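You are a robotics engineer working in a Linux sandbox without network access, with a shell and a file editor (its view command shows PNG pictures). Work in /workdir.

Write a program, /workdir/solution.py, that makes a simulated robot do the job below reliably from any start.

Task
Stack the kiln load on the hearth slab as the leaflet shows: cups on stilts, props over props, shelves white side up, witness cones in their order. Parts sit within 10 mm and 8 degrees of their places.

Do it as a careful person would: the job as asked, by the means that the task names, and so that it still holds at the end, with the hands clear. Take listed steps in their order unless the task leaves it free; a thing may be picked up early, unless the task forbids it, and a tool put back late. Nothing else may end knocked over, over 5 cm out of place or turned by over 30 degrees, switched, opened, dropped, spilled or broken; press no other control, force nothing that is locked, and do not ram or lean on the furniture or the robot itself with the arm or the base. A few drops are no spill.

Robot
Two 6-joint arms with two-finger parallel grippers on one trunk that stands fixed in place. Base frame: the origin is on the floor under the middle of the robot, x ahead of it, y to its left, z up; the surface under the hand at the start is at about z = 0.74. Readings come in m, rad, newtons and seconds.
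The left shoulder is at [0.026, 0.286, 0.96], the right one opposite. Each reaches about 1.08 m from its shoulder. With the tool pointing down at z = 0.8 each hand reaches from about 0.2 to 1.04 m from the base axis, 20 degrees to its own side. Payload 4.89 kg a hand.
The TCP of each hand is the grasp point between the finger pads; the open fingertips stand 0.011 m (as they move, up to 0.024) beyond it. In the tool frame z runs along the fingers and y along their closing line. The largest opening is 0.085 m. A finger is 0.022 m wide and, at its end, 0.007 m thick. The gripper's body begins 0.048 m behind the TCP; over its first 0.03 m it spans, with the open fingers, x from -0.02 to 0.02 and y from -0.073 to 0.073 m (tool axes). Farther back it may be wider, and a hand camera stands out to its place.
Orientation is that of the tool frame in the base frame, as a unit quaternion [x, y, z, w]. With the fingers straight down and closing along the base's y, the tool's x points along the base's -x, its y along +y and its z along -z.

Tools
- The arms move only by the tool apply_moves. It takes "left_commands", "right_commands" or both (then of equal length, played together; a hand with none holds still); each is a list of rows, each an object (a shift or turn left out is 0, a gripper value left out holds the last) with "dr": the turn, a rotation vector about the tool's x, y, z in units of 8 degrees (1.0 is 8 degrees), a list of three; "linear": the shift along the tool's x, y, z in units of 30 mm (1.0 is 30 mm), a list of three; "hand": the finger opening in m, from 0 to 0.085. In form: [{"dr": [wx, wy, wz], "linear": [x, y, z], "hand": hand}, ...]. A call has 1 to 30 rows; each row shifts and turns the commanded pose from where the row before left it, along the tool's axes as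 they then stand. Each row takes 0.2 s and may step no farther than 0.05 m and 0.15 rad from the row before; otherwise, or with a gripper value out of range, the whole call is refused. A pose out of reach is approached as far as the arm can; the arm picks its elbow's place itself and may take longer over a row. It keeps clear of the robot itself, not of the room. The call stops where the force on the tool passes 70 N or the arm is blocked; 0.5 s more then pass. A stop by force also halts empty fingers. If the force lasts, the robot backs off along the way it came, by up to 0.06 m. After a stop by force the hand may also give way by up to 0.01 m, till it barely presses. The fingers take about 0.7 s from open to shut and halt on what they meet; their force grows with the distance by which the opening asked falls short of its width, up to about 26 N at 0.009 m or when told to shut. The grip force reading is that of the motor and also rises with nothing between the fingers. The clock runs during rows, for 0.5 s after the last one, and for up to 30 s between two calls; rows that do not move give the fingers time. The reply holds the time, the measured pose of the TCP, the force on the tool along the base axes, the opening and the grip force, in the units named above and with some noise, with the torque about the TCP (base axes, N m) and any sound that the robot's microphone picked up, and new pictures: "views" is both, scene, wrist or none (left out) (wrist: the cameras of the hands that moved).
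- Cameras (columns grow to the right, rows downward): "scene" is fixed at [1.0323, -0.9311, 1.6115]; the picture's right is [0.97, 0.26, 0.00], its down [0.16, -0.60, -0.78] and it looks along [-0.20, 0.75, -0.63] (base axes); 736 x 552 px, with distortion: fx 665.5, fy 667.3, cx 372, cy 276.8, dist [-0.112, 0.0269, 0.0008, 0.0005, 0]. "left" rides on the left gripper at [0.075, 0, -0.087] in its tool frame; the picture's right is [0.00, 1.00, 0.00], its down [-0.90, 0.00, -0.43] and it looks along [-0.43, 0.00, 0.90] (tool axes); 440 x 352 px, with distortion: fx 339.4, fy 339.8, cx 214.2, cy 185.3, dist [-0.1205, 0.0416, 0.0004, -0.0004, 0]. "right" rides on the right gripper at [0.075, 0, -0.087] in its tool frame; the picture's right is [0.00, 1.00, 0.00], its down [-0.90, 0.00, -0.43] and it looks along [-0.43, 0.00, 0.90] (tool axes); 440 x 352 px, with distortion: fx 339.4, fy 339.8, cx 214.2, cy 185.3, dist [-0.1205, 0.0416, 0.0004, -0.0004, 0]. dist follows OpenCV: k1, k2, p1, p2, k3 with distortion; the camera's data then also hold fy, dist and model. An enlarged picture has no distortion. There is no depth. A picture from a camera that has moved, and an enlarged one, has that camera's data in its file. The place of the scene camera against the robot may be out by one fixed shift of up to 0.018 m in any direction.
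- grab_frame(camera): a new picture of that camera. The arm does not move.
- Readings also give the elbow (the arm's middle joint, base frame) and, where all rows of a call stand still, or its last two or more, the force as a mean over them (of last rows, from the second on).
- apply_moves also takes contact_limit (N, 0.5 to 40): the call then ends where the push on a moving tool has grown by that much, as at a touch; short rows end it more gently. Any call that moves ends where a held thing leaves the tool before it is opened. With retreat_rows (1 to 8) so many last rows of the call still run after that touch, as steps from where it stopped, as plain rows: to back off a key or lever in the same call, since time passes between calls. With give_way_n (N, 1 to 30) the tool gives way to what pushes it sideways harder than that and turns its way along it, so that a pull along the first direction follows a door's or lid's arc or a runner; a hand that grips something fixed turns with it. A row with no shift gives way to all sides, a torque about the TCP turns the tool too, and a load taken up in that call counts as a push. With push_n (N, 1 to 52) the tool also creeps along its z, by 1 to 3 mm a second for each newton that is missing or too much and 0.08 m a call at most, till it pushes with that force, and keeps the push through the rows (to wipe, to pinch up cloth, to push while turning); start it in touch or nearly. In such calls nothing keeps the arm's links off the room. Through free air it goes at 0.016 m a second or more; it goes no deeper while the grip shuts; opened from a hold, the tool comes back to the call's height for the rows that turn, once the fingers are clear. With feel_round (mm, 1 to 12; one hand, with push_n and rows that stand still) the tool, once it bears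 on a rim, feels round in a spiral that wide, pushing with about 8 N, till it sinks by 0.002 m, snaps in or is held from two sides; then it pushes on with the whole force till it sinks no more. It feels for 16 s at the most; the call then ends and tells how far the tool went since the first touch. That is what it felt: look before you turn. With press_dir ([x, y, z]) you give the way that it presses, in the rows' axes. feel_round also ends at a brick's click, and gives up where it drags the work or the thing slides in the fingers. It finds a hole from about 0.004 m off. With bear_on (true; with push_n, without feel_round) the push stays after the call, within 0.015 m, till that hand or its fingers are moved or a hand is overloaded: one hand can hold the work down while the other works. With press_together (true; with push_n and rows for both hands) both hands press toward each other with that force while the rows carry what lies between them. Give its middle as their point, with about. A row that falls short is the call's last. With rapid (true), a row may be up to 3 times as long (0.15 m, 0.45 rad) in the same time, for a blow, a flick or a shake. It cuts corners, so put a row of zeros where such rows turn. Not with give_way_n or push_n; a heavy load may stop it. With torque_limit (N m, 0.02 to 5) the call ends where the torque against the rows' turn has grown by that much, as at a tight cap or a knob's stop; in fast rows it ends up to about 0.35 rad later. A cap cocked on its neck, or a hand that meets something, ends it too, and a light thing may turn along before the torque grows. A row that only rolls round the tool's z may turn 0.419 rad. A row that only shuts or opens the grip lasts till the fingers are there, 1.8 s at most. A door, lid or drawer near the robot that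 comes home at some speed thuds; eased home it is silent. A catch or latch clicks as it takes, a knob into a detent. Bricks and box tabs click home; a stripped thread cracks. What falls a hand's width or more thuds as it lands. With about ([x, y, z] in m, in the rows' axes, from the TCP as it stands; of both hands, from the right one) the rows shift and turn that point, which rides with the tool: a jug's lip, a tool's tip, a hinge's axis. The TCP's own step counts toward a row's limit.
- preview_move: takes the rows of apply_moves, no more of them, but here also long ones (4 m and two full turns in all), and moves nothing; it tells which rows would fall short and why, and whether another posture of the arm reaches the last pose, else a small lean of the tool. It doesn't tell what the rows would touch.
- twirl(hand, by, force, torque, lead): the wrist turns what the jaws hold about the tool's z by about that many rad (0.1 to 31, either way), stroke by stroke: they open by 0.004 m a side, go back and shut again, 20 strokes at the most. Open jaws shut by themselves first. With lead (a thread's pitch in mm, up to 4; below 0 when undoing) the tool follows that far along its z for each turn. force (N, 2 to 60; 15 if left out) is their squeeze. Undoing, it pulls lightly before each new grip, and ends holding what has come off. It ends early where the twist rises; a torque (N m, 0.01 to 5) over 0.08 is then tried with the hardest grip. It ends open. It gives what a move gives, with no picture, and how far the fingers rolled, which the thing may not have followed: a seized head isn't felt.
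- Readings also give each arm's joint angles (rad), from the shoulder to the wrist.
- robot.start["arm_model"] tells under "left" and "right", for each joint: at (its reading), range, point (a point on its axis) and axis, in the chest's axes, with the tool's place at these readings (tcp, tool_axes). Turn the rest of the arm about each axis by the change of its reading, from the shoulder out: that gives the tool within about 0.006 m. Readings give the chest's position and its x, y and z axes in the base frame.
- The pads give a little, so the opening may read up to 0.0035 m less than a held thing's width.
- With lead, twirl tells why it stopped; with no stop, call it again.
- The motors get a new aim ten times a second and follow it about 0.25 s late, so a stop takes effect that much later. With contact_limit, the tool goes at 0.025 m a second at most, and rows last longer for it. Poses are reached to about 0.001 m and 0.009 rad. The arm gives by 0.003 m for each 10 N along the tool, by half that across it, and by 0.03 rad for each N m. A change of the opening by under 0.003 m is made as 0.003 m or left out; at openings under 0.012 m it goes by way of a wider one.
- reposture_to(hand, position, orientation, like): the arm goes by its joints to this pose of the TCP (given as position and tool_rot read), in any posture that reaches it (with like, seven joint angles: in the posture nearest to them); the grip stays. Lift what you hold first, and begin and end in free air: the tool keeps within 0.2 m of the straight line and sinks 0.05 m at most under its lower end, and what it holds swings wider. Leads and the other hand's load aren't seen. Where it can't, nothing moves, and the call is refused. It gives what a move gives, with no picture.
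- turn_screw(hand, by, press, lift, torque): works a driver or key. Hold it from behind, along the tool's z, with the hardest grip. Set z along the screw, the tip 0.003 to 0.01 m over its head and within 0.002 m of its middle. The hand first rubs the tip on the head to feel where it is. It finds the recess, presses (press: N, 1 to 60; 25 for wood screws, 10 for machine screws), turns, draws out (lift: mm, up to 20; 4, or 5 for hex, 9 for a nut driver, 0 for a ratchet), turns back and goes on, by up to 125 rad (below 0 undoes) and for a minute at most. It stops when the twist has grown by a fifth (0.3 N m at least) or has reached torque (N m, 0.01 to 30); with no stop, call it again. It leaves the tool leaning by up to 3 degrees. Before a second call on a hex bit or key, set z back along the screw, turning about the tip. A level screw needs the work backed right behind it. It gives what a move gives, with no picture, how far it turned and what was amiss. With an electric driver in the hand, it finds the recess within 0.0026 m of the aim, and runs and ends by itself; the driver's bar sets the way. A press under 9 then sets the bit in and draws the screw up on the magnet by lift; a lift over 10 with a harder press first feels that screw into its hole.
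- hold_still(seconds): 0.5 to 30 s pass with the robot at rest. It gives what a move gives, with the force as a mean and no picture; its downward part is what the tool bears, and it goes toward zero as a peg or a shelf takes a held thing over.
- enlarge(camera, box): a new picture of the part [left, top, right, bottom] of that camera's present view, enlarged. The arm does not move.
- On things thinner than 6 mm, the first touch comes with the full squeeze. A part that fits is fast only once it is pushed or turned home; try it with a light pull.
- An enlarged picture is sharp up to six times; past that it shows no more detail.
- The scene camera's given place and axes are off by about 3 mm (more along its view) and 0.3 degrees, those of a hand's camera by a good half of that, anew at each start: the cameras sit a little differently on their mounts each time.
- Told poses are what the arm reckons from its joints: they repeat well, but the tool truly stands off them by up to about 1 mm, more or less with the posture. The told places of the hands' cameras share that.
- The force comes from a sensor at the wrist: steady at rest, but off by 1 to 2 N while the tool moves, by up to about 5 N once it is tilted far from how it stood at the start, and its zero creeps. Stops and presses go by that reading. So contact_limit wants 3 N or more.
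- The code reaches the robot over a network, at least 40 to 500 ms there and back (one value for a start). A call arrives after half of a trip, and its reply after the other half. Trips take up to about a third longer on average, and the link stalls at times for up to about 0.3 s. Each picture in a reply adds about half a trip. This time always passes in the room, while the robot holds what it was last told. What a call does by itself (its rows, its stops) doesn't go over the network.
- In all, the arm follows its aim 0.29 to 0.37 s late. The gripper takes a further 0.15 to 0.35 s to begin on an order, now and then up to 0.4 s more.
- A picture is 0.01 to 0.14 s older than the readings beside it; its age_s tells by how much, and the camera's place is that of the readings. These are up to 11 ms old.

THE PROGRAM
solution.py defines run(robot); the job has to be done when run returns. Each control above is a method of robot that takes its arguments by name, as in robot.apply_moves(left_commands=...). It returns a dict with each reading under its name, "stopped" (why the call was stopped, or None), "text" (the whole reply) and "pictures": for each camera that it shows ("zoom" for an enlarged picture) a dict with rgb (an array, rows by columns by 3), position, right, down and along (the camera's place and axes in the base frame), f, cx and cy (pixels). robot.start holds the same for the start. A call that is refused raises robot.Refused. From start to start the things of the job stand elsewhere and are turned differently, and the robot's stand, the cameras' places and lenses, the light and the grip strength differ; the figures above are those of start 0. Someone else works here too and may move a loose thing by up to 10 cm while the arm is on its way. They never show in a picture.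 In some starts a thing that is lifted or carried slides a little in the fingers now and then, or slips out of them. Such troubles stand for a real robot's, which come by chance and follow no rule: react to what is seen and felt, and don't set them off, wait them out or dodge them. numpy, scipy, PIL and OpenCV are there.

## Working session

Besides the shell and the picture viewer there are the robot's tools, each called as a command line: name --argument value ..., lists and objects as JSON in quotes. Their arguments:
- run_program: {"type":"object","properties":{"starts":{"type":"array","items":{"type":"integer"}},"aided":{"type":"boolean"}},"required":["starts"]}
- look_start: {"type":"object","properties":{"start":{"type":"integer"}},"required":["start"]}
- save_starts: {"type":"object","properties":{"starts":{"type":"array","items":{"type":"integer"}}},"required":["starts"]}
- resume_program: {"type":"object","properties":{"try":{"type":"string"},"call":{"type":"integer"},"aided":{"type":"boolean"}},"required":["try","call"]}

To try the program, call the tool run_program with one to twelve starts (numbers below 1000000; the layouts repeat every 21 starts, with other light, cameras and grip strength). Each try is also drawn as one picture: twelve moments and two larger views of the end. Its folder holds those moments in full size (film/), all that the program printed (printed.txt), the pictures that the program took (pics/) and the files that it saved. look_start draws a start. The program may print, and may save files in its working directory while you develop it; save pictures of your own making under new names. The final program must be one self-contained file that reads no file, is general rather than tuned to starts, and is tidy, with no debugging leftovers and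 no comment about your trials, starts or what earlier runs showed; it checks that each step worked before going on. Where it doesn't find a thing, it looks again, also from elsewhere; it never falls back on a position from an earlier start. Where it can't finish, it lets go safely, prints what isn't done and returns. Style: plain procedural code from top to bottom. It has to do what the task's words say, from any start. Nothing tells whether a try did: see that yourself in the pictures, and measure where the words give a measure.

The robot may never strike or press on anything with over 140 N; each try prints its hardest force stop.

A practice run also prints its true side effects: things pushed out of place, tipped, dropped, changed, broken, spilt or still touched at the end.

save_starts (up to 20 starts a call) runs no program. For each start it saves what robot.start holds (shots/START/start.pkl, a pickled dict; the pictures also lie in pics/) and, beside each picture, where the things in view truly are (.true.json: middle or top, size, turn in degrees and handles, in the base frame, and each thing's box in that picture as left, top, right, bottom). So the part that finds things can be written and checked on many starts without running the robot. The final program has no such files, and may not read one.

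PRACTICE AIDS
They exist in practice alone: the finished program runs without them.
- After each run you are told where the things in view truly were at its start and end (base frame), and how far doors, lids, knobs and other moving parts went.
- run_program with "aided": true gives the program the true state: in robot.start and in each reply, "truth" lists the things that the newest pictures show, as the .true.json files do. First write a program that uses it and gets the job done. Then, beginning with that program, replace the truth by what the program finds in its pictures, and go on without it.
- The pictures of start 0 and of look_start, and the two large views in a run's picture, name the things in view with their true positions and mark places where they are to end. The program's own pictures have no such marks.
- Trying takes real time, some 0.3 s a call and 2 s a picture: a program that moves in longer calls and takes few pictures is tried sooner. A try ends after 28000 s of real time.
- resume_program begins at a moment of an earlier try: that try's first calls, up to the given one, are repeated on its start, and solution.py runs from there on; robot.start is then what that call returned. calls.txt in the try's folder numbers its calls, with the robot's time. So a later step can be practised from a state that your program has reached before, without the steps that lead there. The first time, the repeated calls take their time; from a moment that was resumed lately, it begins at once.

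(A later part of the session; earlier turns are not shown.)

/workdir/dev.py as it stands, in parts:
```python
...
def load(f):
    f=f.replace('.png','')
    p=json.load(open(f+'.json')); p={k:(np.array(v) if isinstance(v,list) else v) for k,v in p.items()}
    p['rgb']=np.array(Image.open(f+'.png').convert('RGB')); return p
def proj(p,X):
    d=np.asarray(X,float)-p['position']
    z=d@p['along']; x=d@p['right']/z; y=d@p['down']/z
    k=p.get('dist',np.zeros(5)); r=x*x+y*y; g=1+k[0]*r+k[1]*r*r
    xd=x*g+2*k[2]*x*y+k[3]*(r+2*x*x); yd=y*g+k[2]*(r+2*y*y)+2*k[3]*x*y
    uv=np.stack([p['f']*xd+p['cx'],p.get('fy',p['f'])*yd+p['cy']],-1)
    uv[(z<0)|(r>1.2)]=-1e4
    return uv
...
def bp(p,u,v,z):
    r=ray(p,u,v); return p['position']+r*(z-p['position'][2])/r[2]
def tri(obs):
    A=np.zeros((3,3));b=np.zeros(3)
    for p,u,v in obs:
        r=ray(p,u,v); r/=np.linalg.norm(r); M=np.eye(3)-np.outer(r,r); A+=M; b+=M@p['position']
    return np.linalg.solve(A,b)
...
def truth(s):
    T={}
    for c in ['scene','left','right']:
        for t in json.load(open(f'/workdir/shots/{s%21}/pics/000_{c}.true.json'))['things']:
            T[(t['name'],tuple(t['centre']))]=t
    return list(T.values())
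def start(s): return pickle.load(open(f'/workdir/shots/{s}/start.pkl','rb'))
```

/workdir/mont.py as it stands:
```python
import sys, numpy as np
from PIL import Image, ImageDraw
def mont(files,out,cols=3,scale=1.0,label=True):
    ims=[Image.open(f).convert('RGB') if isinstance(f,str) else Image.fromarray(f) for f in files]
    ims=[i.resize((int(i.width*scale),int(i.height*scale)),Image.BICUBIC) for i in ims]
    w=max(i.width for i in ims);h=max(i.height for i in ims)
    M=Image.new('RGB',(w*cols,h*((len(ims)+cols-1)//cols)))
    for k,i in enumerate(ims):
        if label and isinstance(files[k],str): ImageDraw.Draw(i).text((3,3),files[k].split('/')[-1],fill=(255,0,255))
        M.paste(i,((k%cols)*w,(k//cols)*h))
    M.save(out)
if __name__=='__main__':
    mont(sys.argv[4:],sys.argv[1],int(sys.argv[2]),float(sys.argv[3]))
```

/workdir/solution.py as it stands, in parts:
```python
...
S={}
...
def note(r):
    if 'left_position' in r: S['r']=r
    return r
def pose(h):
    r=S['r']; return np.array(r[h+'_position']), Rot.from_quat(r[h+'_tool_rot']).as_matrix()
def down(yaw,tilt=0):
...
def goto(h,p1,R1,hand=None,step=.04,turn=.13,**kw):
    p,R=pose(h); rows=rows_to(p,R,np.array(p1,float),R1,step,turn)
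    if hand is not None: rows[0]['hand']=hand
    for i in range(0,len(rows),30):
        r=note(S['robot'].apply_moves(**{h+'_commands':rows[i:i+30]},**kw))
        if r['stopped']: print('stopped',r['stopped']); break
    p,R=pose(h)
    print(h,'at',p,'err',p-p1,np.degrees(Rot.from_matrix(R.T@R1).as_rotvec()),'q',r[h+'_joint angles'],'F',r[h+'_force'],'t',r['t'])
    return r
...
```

View /workdir/tmp/m.png

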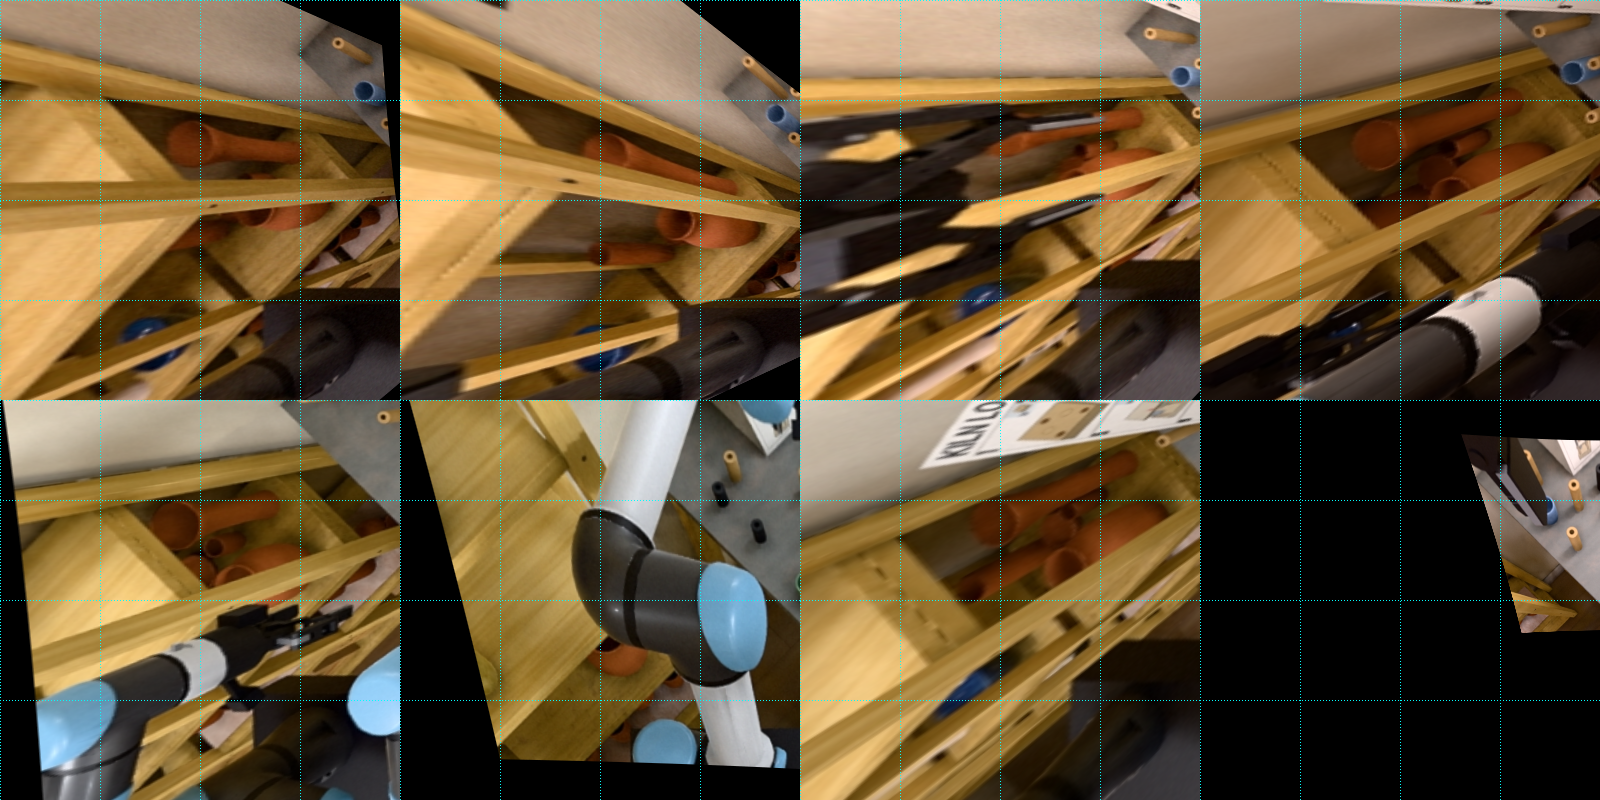

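View /workdir/tmp/m2.png

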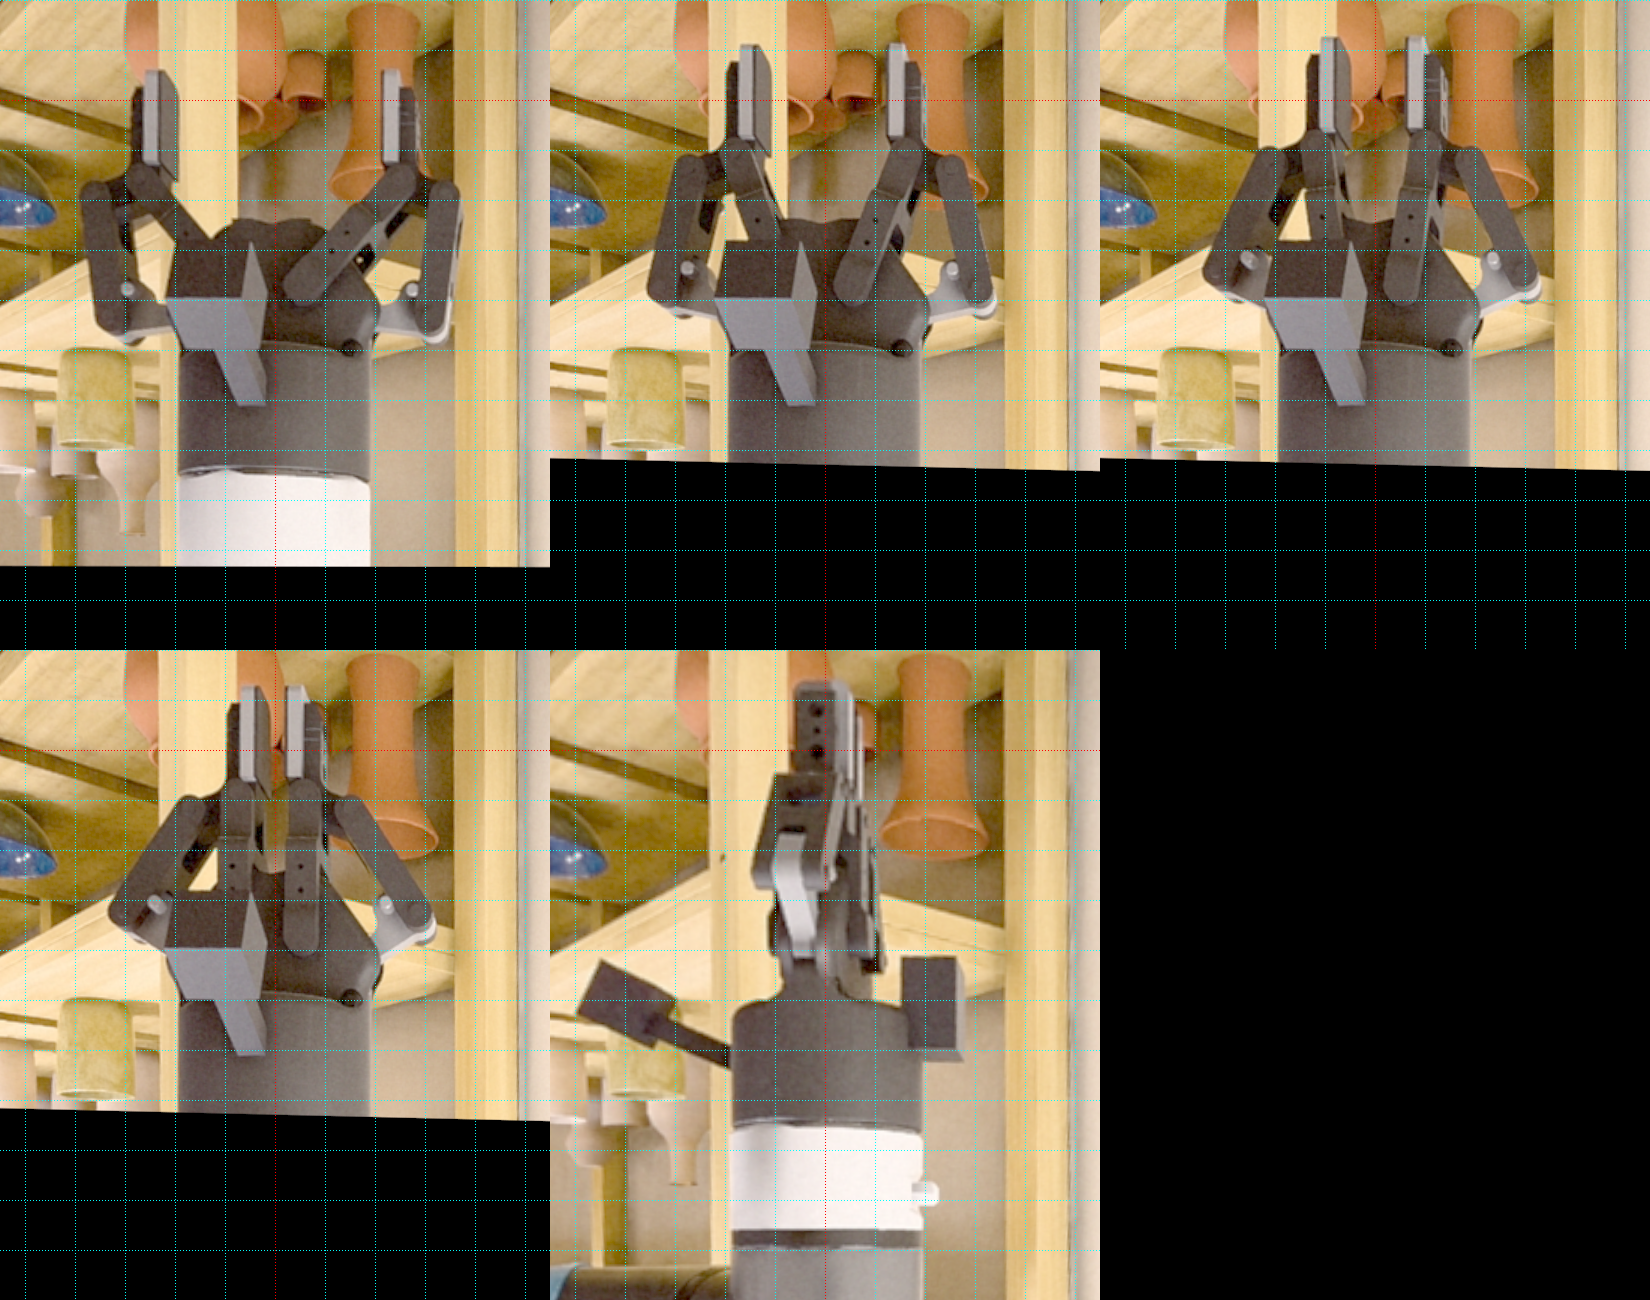

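```bash
cd /workdir; python3 - <<'EOF'
from dev import *
for s in range(21):
    out=[]
    for t in truth(s):
        x,y,z=t['centre']
        if 'shelf' in t['name'] or 'slab' in t['name']: continue
        r=np.hypot(x-.06,y+.42)
        a=(x-y)*.7071; b=(x+y)*.7071
        if r>.97: out.append(f"{t['name'].split()[0]}({x:.2f},{y:.2f}|a{a:.2f} b{b:.2f}|r{r:.2f})")
    print(s,*out)
D='runs/008_start0/pics/'
for s in (0,2,4,19):
    p=start(s)['pictures']['scene']
    print(s)
# leaflet corners, from the head-on pictures
mont([load('runs/004_start0/pics/001_right')['rgb'],load('runs/004_start0/pics/001_scene')['rgb'][60:420,330:650]],'tmp/m.png',2,2)
EOF
```

```text
0 tall(0.74,0.38|a0.26 b0.79|r1.05)
1 short(0.76,0.33|a0.30 b0.77|r1.02)
2
3 kiln(0.75,0.34|a0.29 b0.77|r1.02)
4 tall(0.78,0.44|a0.24 b0.87|r1.12) tall(0.80,0.35|a0.32 b0.81|r1.07) tall(0.74,0.27|a0.33 b0.72|r0.97)
5 tall(0.75,0.42|a0.24 b0.83|r1.09) witness(1.03,-0.26|a0.92 b0.54|r0.99)
6 tall(0.69,0.35|a0.24 b0.73|r0.99) witness(1.08,-0.21|a0.91 b0.62|r1.04)
7 kiln(0.71,0.39|a0.23 b0.78|r1.04)
8 kiln(0.75,0.37|a0.27 b0.79|r1.05)
9 tall(0.72,0.34|a0.26 b0.75|r1.01) short(0.67,0.37|a0.21 b0.73|r1.00)
10 tall(0.72,0.32|a0.29 b0.73|r0.99)
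11 tall(0.96,-0.03|a0.70 b0.66|r0.98) kiln(0.72,0.30|a0.30 b0.72|r0.98) chalky(0.69,0.38|a0.22 b0.76|r1.02)
12 tall(0.73,0.32|a0.29 b0.75|r1.00) tall(0.73,0.40|a0.24 b0.80|r1.06)
13
14 short(0.75,0.30|a0.31 b0.74|r1.00)
15 chalky(0.70,0.42|a0.20 b0.79|r1.06)
16 short(0.66,0.37|a0.21 b0.72|r0.99) tall(0.78,0.38|a0.28 b0.82|r1.07)
17 tall(0.78,0.36|a0.30 b0.80|r1.06) chalky(0.67,0.38|a0.21 b0.75|r1.01)
18 short(0.80,0.32|a0.34 b0.79|r1.05)
19 short(0.84,0.38|a0.33 b0.86|r1.11)
20 tall(0.76,0.39|a0.27 b0.82|r1.07)
0
2
4
19
```

View /workdir/tmp/m.png

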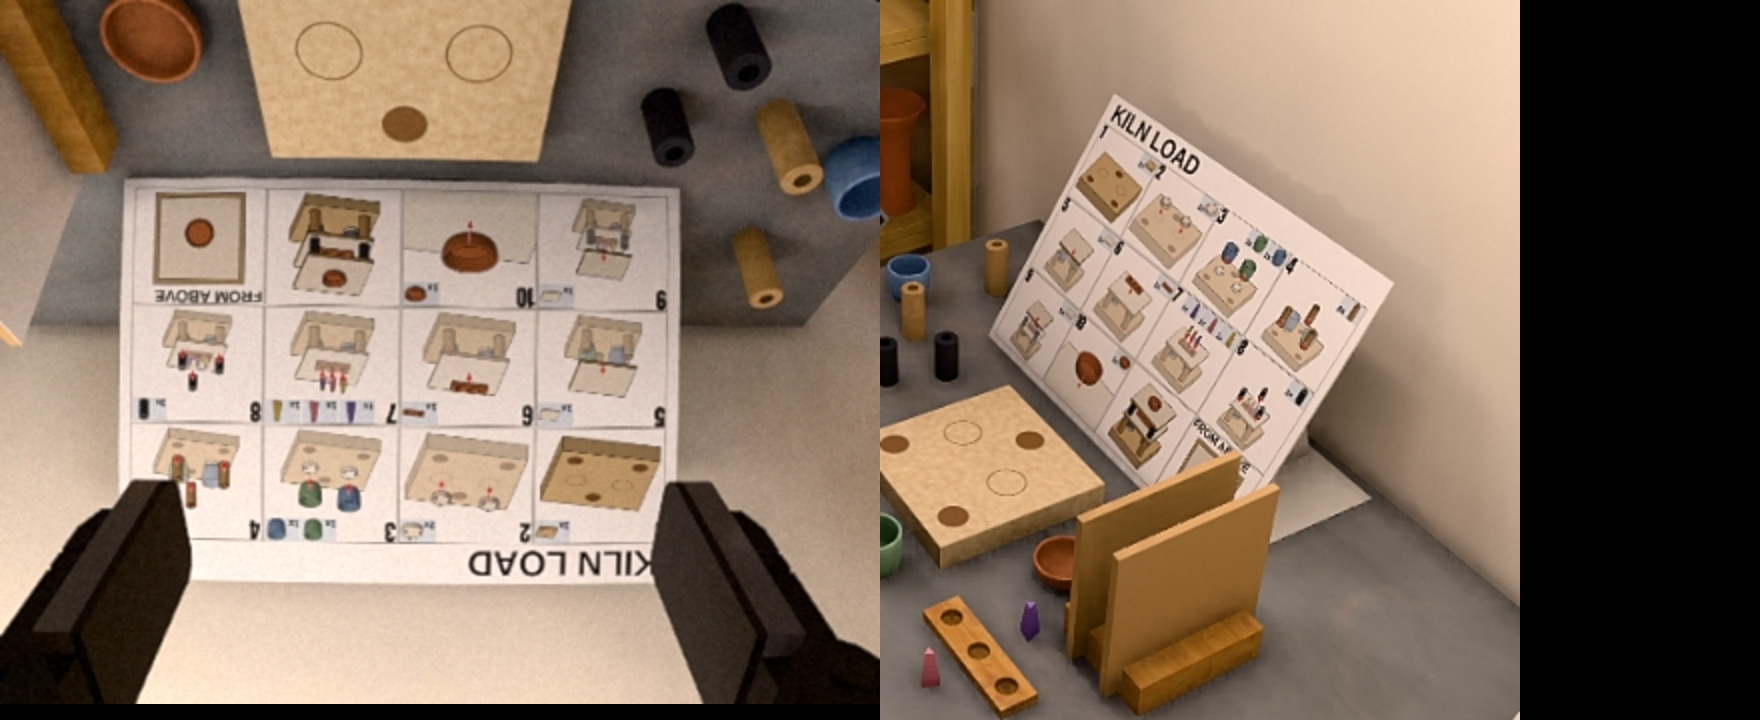

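```bash
cd /workdir; python3 - <<'EOF'
from dev import *
H=load('runs/004_start0/pics/001_right'); Sc=load('runs/004_start0/pics/001_scene')
s=lambda u,v:(Sc,(u-880)/2+330-.25,v/2+60-.25)
h=lambda u,v:(H,u/2-.25,v/2-.25)
BL=tri([h(680,188),s(989,334)]); print('BL',BL, bp(*h(680,188),.74), 'BR',bp(*h(125,179),.74))
TL=tri([h(677,586),s(1114,95)]); TR=tri([h(117,580),s(1393,284)]); print(TL,TR,np.linalg.norm(TL-TR),np.linalg.norm(TL-BL))
d=TL-BL; print(np.degrees(np.arctan2(np.hypot(*d[:2]),d[2])))
print('stand',bp(*s(1371,498),.74))
print('table back', bp(*h(805,325),.74),bp(*h(30,325),.74))
Z=load('runs/005_start0/pics/017_zoom')
P=[bp(Z,u,v,.753) for u,v in [(87,180),(328,107),(349,182),(109,254),(135,177),(170,211),(122,226),(211,154),(246,188),(198,202),(287,130),(322,165),(274,180)]]
print(np.array(P))
EOF
```

```text
BL [0.7486 0.2482 0.7793] [0.7611 0.2884 0.74  ] BR [ 1.0559 -0.022   0.74  ]
[0.8539 0.3641 1.0197] [1.141  0.0721 1.015 ] 0.4095380387646952 0.28687113740532283
33.08057873293042
stand [1.173  0.1258 0.74  ]
table back [0.7571 0.5613 0.74  ] [ 1.3255 -0.0085  0.74  ]
[[ 0.5725 -0.1388  0.753 ]
 [ 0.5472 -0.0566  0.753 ]
 [ 0.5728 -0.0493  0.753 ]
 [ 0.5977 -0.1312  0.753 ]
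 [ 0.5714 -0.1224  0.753 ]
 [ 0.5829 -0.1104  0.753 ]
 [ 0.5881 -0.1268  0.753 ]
 [ 0.5634 -0.0964  0.753 ]
 [ 0.575  -0.0844  0.753 ]
 [ 0.5798 -0.1008  0.753 ]
 [ 0.5551 -0.0705  0.753 ]
 [ 0.567  -0.0585  0.753 ]
 [ 0.5722 -0.0749  0.753 ]]
```

```bash
cd /workdir; mkdir -p src; cat > src/a_arm.py <<'EOF'
import cv2
import numpy as np
from scipy.spatial.transform import Rotation

UP = np.array([0.0, 0.0, 1.0])
TABLE = 0.74
HANDS = ('right', 'left')

# Everything that the program knows while it runs.
state = {}


# ---------------------------------------------------------------- geometry

def unit(v):
    v = np.asarray(v, float)
    return v / np.linalg.norm(v, axis=-1, keepdims=True)


def about(axis, angle):
    """Rotation matrices about the x, y or z axis (0, 1, 2)."""
    angle = np.asarray(angle, float)
    i, j = (axis + 1) % 3, (axis + 2) % 3
    R = np.zeros(angle.shape + (3, 3))
    R[..., axis, axis] = 1
    R[..., i, i] = R[..., j, j] = np.cos(angle)
    R[..., j, i], R[..., i, j] = np.sin(angle), -np.sin(angle)
    return R


def turn_vector(R):
    return Rotation.from_matrix(R).as_rotvec()


def turn_matrix(v):
    return Rotation.from_rotvec(v).as_matrix()


def heading(v):
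    return np.arctan2(v[..., 1], v[..., 0])


def wrap(angle, period=2 * np.pi):
    return (angle + period / 2) % period - period / 2


def pointing(yaw, tilt=0.0):
    """The tool with a level closing line, tilted from straight down toward the heading yaw."""
    return about(2, yaw) @ about(1, np.pi - np.asarray(tilt))


def carried(p, R, points):
    """Points of a frame (or of each of many frames) in the base frame."""
    return np.asarray(p)[..., None, :] + points @ np.swapaxes(R, -1, -2)


# ---------------------------------------------------------------- the arms

SHOULDER = np.array([0.06, -0.42, 0.96])
UPPER_ARM, FOREARM, SIDE_STEP, WRIST, HAND_LENGTH = 0.425, 0.392, 0.134, 0.100, 0.242
JOINT_RANGE = np.array([[-2.9, 2.9], [-1.6, 1.9], [0.2, 2.7], [-1.08, 4.68], [-2.88, 2.88], [-2.98, 2.98]])
CAMERA_PLACE = np.array([0.075, 0.0, -0.087])
CAMERA_LEAN = np.radians(25.4)
WIDEST = 0.085


def mirror(hand):
    return np.array([1.0, 1.0 if hand == 'right' else -1.0, 1.0])


def inverse(hand, p, R, flipped=False):
    """Joint angles for tool poses, and whether each is in reach. The left arm mirrors the right."""
    m = mirror(hand)
    x, z = R[..., 0] * m, R[..., 2] * m
    w = p * m - HAND_LENGTH * z - SHOULDER
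    pan = heading(w) - np.arcsin(np.clip(SIDE_STEP / np.hypot(w[..., 0], w[..., 1]), -1, 1))
    x, z, w = (np.einsum('...ji,...j->...i', about(2, pan), v) for v in (x, z, w))
    side = np.where(flipped, -1.0, 1.0)
    bend = side * np.arccos(np.clip(z[..., 1], -1, 1))
    pitch = np.arctan2(-side * z[..., 0], -side * z[..., 2])
    c, s = np.cos(pitch), np.sin(pitch)
    roll = np.arctan2(np.sin(bend) * x[..., 1] + np.cos(bend) * (s * x[..., 0] + c * x[..., 2]),
                      s * x[..., 2] - c * x[..., 0])
    out, up = w[..., 0] - WRIST * c, w[..., 2] + WRIST * s
    elbow = np.arccos(np.clip((out ** 2 + up ** 2 - UPPER_ARM ** 2 - FOREARM ** 2)
                              / (2 * UPPER_ARM * FOREARM), -1, 1))
    lift = np.arctan2(out, up) - np.arctan2(FOREARM * np.sin(elbow), UPPER_ARM + FOREARM * np.cos(elbow))
    wrist = wrap(lift + elbow - pitch - 1.8) + 1.8
    q = np.stack([pan, lift, elbow, wrist, bend, roll], -1)
    in_range = ((q >= JOINT_RANGE[:, 0]) & (q <= JOINT_RANGE[:, 1])).all(-1)
    return q, in_range & (np.abs(bend) > 0.2)


def forward(hand, q):
    """Tool position and axes for joint angles, and balls (centres, radii) that cover the arm."""
    q = np.asarray(q, float)
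    pan = about(2, q[..., 0])
    upper = pan @ about(1, q[..., 1])
    fore = upper @ about(1, q[..., 2])
    wrist = fore @ about(1, -q[..., 3])
    R = wrist @ about(0, -q[..., 4]) @ about(1, q[..., 5]) @ np.array([[-1, 0, 0], [0, 0, 1], [0, 1, 0.0]])
    side = pan[..., 1]
    elbow = SHOULDER + UPPER_ARM * upper[..., 2]
    first = elbow + FOREARM * fore[..., 2]
    second = first + SIDE_STEP * side
    third = second + WRIST * wrist[..., 0]
    balls = [(elbow + d * side, 0.07) for d in (0.0, 0.07, 0.15)]
    balls += [(elbow + 0.138 * side - d * upper[..., 2], 0.06) for d in (0.1, 0.2)]
    balls += [(elbow + 0.007 * side + d * fore[..., 2], 0.046) for d in np.arange(0.06, 0.37, 0.03)]
    balls += [(first + d * side, 0.052) for d in (-0.025, 0.02, 0.07)]
    balls += [(second + d * wrist[..., 0], 0.05) for d in (-0.025, 0.015, 0.055)]
    m = mirror(hand)
    return ((third + HAND_LENGTH * R[..., 2]) * m, R * m[:, None] * m,
            np.stack([b[0] for b in balls], -2) * m, np.array([b[1] for b in balls]))


def fingertip(width):
    """How far the fingertips stand beyond the TCP at this opening."""
    return np.sqrt(0.0575 ** 2 - (width / 2 - 0.0055) ** 2) - 0.033


def gripper_balls(width):
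    """Balls (x, y, z, radius; tool frame) that cover the hand. The first 42 are the fingers' ends."""
    tip, half = fingertip(width), width / 2
    balls = []
    for s in (-1, 1):
        balls += [(x, s * (half + 0.0035), tip - d, 0.0035)
                  for x in (-0.0078, 0, 0.0078) for d in (0.0032, 0.011, 0.019, 0.027, 0.034)]
        balls += [(x, s * (half + 0.008), tip - d, 0.006) for x in (-0.004, 0.004) for d in (0.012, 0.022, 0.033)]
    for s in (-1, 1):
        inner, root = np.array([half + 0.008, tip - 0.045]), np.array([0.013, -0.0775])
        outer, crank = np.array([half + 0.024, tip - 0.051]), np.array([0.055 + 0.19 * half, -0.064 - 0.5 * half])
        for share in (0, 0.3, 0.6):
            y, z = inner + share * (root - inner)
            balls += [(x, s * y, z, 0.009) for x in (-0.011, 0.011)]
        for share in (0, 0.33, 0.67, 1):
            y, z = outer + share * (crank - outer)
            balls += [(x, s * y, z, 0.01) for x in (-0.006, 0.006)]
        balls += [(0, s * 0.01, -0.068, 0.022), (0, s * 0.027, -0.088, 0.023)]
        balls += [(-0.044, s * 0.01, z, 0.018) for z in (-0.093, -0.115)]
    balls += [(0, 0, z, 0.044) for z in (-0.12, -0.145, -0.175)]
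    balls += [(0, 0, z, 0.049) for z in (-0.205, -0.24, -0.272)]
    balls += [(0.08, 0, -0.102, 0.027), (0.05, 0, -0.118, 0.014)]
    return np.array(balls)


# ---------------------------------------------------------------- keeping clear

def solid(centre, R, half, round_=False):
    """A box, or a cylinder about its z, that the robot has to keep clear of."""
    return {'centre': np.asarray(centre, float), 'R': R, 'half': np.asarray(half, float), 'round': round_}


def distance(body, points):
    local = np.abs((points - body['centre']) @ body['R'])
    if body['round']:
        d = np.stack([np.hypot(local[..., 0], local[..., 1]), local[..., 2]], -1) - body['half'][1:]
    else:
        d = local - body['half']
    return np.sqrt((np.maximum(d, 0) ** 2).sum(-1)) + np.minimum(d.max(-1), 0)


def gap(points, radii, bodies, enough=0.06):
    """For each set of balls, the smallest distance to any of the bodies (at most enough)."""
    least = np.full(points.shape[:-1], enough)
    low, high = points.reshape(-1, *points.shape[-2:]).min(0), points.reshape(-1, *points.shape[-2:]).max(0)
    for body in bodies:
        near = distance(body, (low + high) / 2) - np.linalg.norm(high - low, axis=-1) / 2 - radii < enough
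        if near.any():
            least[..., near] = np.minimum(least[..., near], distance(body, points[..., near, :]) - radii[near])
    return least.min(-1)


def arm_balls(hand, q, tool):
    p, R, centres, radii = forward(hand, q)
    return np.concatenate([carried(p, R, tool[:, :3]), centres], -2), np.concatenate([tool[:, 3], radii])


def arm_gap(hand, q, tool, bodies):
    return gap(*arm_balls(hand, q, tool), bodies)


def other(hand):
    return HANDS[hand == HANDS[0]]


def other_arm(hand, q=None):
    """Coarse bodies for the arm that does not move."""
    ends = np.array([[0, y, z, 0.055] for y in (-0.035, 0.035) for z in (-0.02, -0.08)]
                    + [[0.05, 0, -0.1, 0.06]] + [[0, 0, z, 0.055] for z in (-0.15, -0.21, -0.27)])
    centres, radii = arm_balls(other(hand), joints(other(hand)) if q is None else q, ends)
    return [solid(c, np.eye(3), [r + 0.005] * 3, True) for c, r in zip(centres, radii)]


def between(a, b, step=0.012):
    """Joint angles on the way from a to b, about a step of the hand apart."""
    travel = np.abs(b - a) @ [0.9, 0.9, 0.6, 0.3, 0.25, 0.12]
    return np.linspace(a, b, int(travel / step) + 2)


def way_is_free(hand, way, tool, bodies, margin):
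    """No nearer to anything than the margin, or than an end of the way already is."""
    q = np.concatenate([between(a, b) for a, b in zip(way[:-1], way[1:])])
    gaps = arm_gap(hand, q, tool, bodies)
    steps = np.arange(len(q))
    allowed = np.minimum(gaps[0] - 0.002 + 0.0015 * steps, gaps[-1] - 0.002 + 0.0015 * steps[::-1])
    return bool((gaps >= np.minimum(margin, allowed)).all()) and gaps[-1] > 0


def shifted(hand, q, shift):
    p, R = forward(hand, q)[:2]
    return inverse(hand, p + shift, R, q[4] < 0)


def find_way(hand, start, goal, tool, bodies, margin=0.025):
    """Joint angles to pass through: straight if that is free, else over the top or round."""
    def detours(q):
        home = unit((SHOULDER * mirror(hand) - forward(hand, q)[0]) * [1, 1, 0])
        found = [(0.0, [])]
        for up, back in ((0.04, 0), (0.08, 0), (0.13, 0), (0.2, 0), (0.3, 0), (0.04, 0.05), (0.1, 0.08),
                         (0.0, 0.1), (0.03, 0.18), (0.16, 0.15), (0.25, 0.25)):
            via, ok = shifted(hand, q, up * UP + back * home)
            if ok and np.abs(via - q).max() < 1.5:
                found.append((up + back, [via]))
        return found

    options = sorted(((a + b, [start] + out + back + [goal]) for a, out in detours(start)
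                      for b, back in detours(goal)), key=lambda option: option[0])
    for _, way in options:
        if way_is_free(hand, way, tool, bodies, margin):
            return way
    chance = np.random.default_rng(0)
    for _ in range(300):
        _, way = options[chance.integers(len(options))]
        k = len(way) // 2
        via = (way[k - 1] + way[k]) / 2 + chance.normal(0, 1, 6) * [0.2, 0.3, 0.3, 0.5, 0.3, 0.5]
        via = np.clip(via, JOINT_RANGE[:, 0], JOINT_RANGE[:, 1])
        way = way[:k] + [via] + way[k:]
        if via[4] * goal[4] > 0.1 and way_is_free(hand, way, tool, bodies, margin):
            return way
    return None


# ---------------------------------------------------------------- moving

def noted(reply):
    state['reply'] = reply
    return reply


def reading(hand, name):
    return np.array(state['reply'][hand + '_' + name])


def pose(hand):
    return reading(hand, 'position'), Rotation.from_quat(reading(hand, 'tool_rot')).as_matrix()


def joints(hand):
    return np.delete(reading(hand, 'joint angles'), 2)


def opening(hand):
    return float(np.clip(reading(hand, 'opening'), 0, WIDEST))


def rows_between(p, R, p1, R1, step=0.048, turn=0.145):
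    w = turn_vector(R.T @ R1)
    n = int(max(np.linalg.norm(p1 - p) / step, np.linalg.norm(w) / turn)) + 1
    return [{'linear': list((R @ turn_matrix(w * i / n)).T @ (p1 - p) / n / 0.03),
             'dr': list(w / n / np.radians(8))} for i in range(n)]


def send(hand, rows, views=None, **options):
    """Plays the rows, in as many calls as it takes. A call that is stopped is the last."""
    for i in range(0, len(rows), 30):
        if views and i + 30 >= len(rows):
            options['views'] = views
        reply = noted(state['robot'].apply_moves(**{hand + '_commands': rows[i:i + 30]}, **options))
        if reply['stopped']:
            break
    return reply


def straight(hand, p, R=None, step=0.02, **options):
    now = pose(hand)
    return send(hand, rows_between(*now, p, now[1] if R is None else R, step), **options)


def follow(hand, way, pace=1.0, width=None, **options):
    """Moves through the joint angles of a way, easing into each corner."""
    rows, (p, R) = [], pose(hand)
    for a, b in zip(way[:-1], way[1:]):
        points, axes = forward(hand, np.linspace(a, b, 21))[:2]
        length = 20 * np.linalg.norm(np.diff(points, axis=0), axis=1).max()
        turn = 20 * np.linalg.norm(turn_vector(np.swapaxes(axes[:-1], 1, 2) @ axes[1:]), axis=1).max()
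        n = int(max(length / 0.044, turn / 0.135, np.abs(b - a).max() / 0.2) / pace) + 1
        shares = np.r_[0.35, np.arange(1, n), n - 0.35, n] / n if n > 1 else np.array([0.5, 1.0])
        for p1, R1 in zip(*forward(hand, a + shares[:, None] * (b - a))[:2]):
            rows += rows_between(p, R, p1, R1)
            p, R = p1, R1
    if width is not None:
        rows[0]['hand'] = width
    return send(hand, rows, **options)
EOF
cat > src/z_survey_test.py <<'EOF'

def room():
    B = about(2, -np.pi / 4)
    return [solid(B @ [0.9, 0.53, TABLE - 0.1], B, [0.78, 0.41, 0.1]),
            solid(B @ [0.5, 1.06, 1.2], B, [1.5, 0.1, 1.2]),
            solid(B @ [-0.5, 0.8, 1.0], B, [0.5, 0.205, 1.0]),
            solid([-0.05, 0, 0.8], np.eye(3), [0.17, 0.14, 0.7]),
            solid(B @ [0.62, 0.8, 0.88], B, [0.27, 0.1, 0.16]),
            solid(B @ [0.82, 0.63, 0.82], B, [0.12, 0.14, 0.1]),
            solid(B @ [0.55, 0.55, 0.76], B, [0.45, 0.35, 0.06])]


def aim(eye, target, yaw=None):
    d = unit(np.array(target) - eye)
    R = pointing(heading(d), np.arccos(-d[2]) - CAMERA_LEAN)
    return np.array(eye) - R @ CAMERA_PLACE, R


def go(hand, p, R, **kw):
    q, ok = inverse(hand, p, R)
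    way = find_way(hand, joints(hand), q, gripper_balls(WIDEST), room() + other_arm(hand)) if ok else None
    if way is None:
        print('no way', hand, p, ok)
        return
    r = follow(hand, way, **kw)
    if r['stopped']:
        print(r['stopped'])


def run(robot):
    state['robot'] = robot
    noted(robot.start)
    go('right', *aim([0.5, -0.2, 1.2], [0.62, -0.12, TABLE]), views='wrist')
    go('right', *aim([0.75, -0.38, 1.2], [0.94, -0.24, TABLE]), views='wrist')
    go('left', *aim([0.48, 0.1, 1.2], [0.56, 0.17, TABLE]), views='wrist')
    go('left', *aim([0.62, 0.15, 1.15], [0.74, 0.34, TABLE]), views='wrist')
    go('left', *aim([0.7, 0.08, 1.2], [0.88, 0.03, TABLE]), views='both')
EOF
cat src/a_arm.py src/z_survey_test.py > solution.py
python3 - <<'EOF'
import solution as S, pickle, time, numpy as np
np.set_printoptions(precision=3,suppress=True,linewidth=200)
from scipy.spatial.transform import Rotation
class Fake:
    def __init__(s,d): s.start=d; s.r=dict(d)
    def apply_moves(s,views=None,**k):
        for h in S.HANDS:
            if h+'_commands' in k:
                p=np.array(s.r[h+'_position']);R=Rotation.from_quat(s.r[h+'_tool_rot']).as_matrix()
                for row in k[h+'_commands']:
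                    p=p+R@np.array(row['linear'])*.03; R=R@S.turn_matrix(np.array(row['dr'])*np.radians(8))
                q,ok=S.inverse(h,p,R); s.r=dict(s.r)
                s.r[h+'_position']=p; s.r[h+'_tool_rot']=Rotation.from_matrix(R).as_quat(); s.r[h+'_joint angles']=np.insert(q,2,0)
                print(h,len(k[h+'_commands']),p,q,S.arm_gap(h,q,S.gripper_balls(.085),S.room()))
        return s.r
for s in (0,42,18):
    t=time.time(); d=pickle.load(open(f'shots/{s}/start.pkl','rb')); S.noted(d); print('start gap',S.arm_gap('left',S.joints('left'),S.gripper_balls(.085),S.room()),S.joints('left'))
    S.run(Fake(d)); print(time.time()-t)
for q in ([0.119, -0.148, 1.92, 1.768, 1.564, 0.11],[0.127, -0.117, 1.883, 1.763, 1.433, -0.122]): print(S.arm_gap('left',np.array(q),S.gripper_balls(.085),S.room()))
for s in list(range(21))+[21,42,2100,210000,999999]:
    d=pickle.load(open(f'shots/{s}/start.pkl','rb')); S.noted(d); print(s,round(float(S.arm_gap('left',S.joints('left'),S.gripper_balls(.085),S.room())),3),end='; ')
EOF
```

```text
start gap 0.018155109251924324 [ 0.25  -0.134  1.957  1.82   1.569  0.25 ]
right 7 [ 0.552 -0.166  1.103] [ 0.254  0.192  1.432  1.492  1.616 -0.331] 0.044455783308677665
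right 10 [ 0.813 -0.334  1.115] [-0.07   0.63   0.809  1.463  1.551 -0.705] 0.06
no way left [0.521 0.136 1.099] True
no way left [0.663 0.218 1.067] True
no way left [0.767 0.061 1.109] True
7.472449541091919
start gap 0.021617885640110378 [ 0.098 -0.3    2.098  1.799  1.571  0.098]
right 7 [ 0.552 -0.166  1.103] [ 0.254  0.192  1.432  1.492  1.616 -0.331] 0.044455783308677665
right 10 [ 0.813 -0.334  1.115] [-0.07   0.63   0.809  1.463  1.551 -0.705] 0.06
left 30 [0.534 0.133 1.182] [0.221 0.162 1.277 1.31  1.397 0.929] 0.04205690797581092
left 3 [0.521 0.136 1.099] [0.221 0.125 1.531 1.528 1.397 0.929] 0.04088312581632701
no way left [0.663 0.218 1.067] True
left 10 [0.767 0.061 1.109] [0.299 0.86  0.402 1.205 1.569 0.028] 0.03927499118430784
3.3631961345672607
start gap 0.01656514834122049 [ 0.202 -0.162  2.068  1.904  1.571  0.202]
right 7 [ 0.552 -0.166  1.103] [ 0.254  0.192  1.432  1.492  1.616 -0.331] 0.044455783308677665
right 10 [ 0.813 -0.334  1.115] [-0.07   0.63   0.809  1.463  1.551 -0.705] 0.06
no way left [0.521 0.136 1.099] True
no way left [0.663 0.218 1.067] True
no way left [0.767 0.061 1.109] True
8.189151763916016
-0.01475207752864486
-0.02112102668590455
0 0.018; 1 0.009; 2 0.017; 3 0.02; 4 0.019; 5 0.006; 6 0.017; 7 0.02; 8 0.008; 9 0.039; 10 0.018; 11 -0.006; 12 0.017; 13 0.017; 14 0.017; 15 -0.004; 16 0.032; 17 0.017; 18 0.017; 19 0.017; 20 0.016; 21 0.017; 42 0.022; 2100 0.017; 210000 0.022; 999999 0.018; 
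```

```bash
cd /workdir; python3 - <<'EOF'
from dev import *
D='runs/008_start0/pics/'
# brightness against azimuth, averaged over height
out=[]
for p,az in [(load(D+'002_right'),(85,102)),(load(D+'004_right'),(68,88)),(load(D+'019_zoom'),(98,114)),(start(0)['pictures']['scene'],(110,118)),(start(4)['pictures']['scene'],(106,115)),(start(9)['pictures']['scene'],(25,38))]:
    c=p['position']; r=np.hypot(c[0]-.42,c[1]-.455)
    A,Z=np.meshgrid(np.radians(np.linspace(*az,560)),np.linspace(1.3,.6,260))
    uv=proj(p,np.stack([c[0]+r*np.cos(A),c[1]+r*np.sin(A),Z],-1)).astype(np.float32)
    im=cv2.remap(p['rgb'],uv[...,0],uv[...,1],cv2.INTER_CUBIC)
    for k,col in zip([(0,-1),(1,0),(-1,0)],[(255,0,0),(0,255,0),(0,0,255)]):
        x=np.array([.42,.455])+.032*np.array(k); a=np.degrees(np.arctan2(x[1]-c[1],x[0]-c[0])); j=int((a-az[0])/(az[1]-az[0])*559)
        if 0<=j<560: im[::4,j]=col
    print(c,r,az, 'mm/px',r*np.radians(az[1]-az[0])/.56)
    out.append(im)
mont(out,'tmp/m.png',3,1)
EOF
```

```text
[ 0.4495 -0.1509  1.2503] 0.6066177214688011 (85, 102) mm/px 0.3214055378389286
[ 0.3002 -0.1016  1.1004] 0.5693466430918865 (68, 88) mm/px 0.3548919109689445
[ 0.6486 -0.3017  1.1983] 0.7904763437320563 (98, 114) mm/px 0.3941832816357378
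[ 1.0323 -0.9311  1.6115] 1.5153166335786064 (110, 118) mm/px 0.37781806380261634
[ 0.869  -0.7704  1.9052] 1.3050694081159055 (106, 115) mm/px 0.36607111294300965
[-0.2741  0.036   2.2652] 0.8107624867986924 (25, 38) mm/px 0.3284931660746878
```

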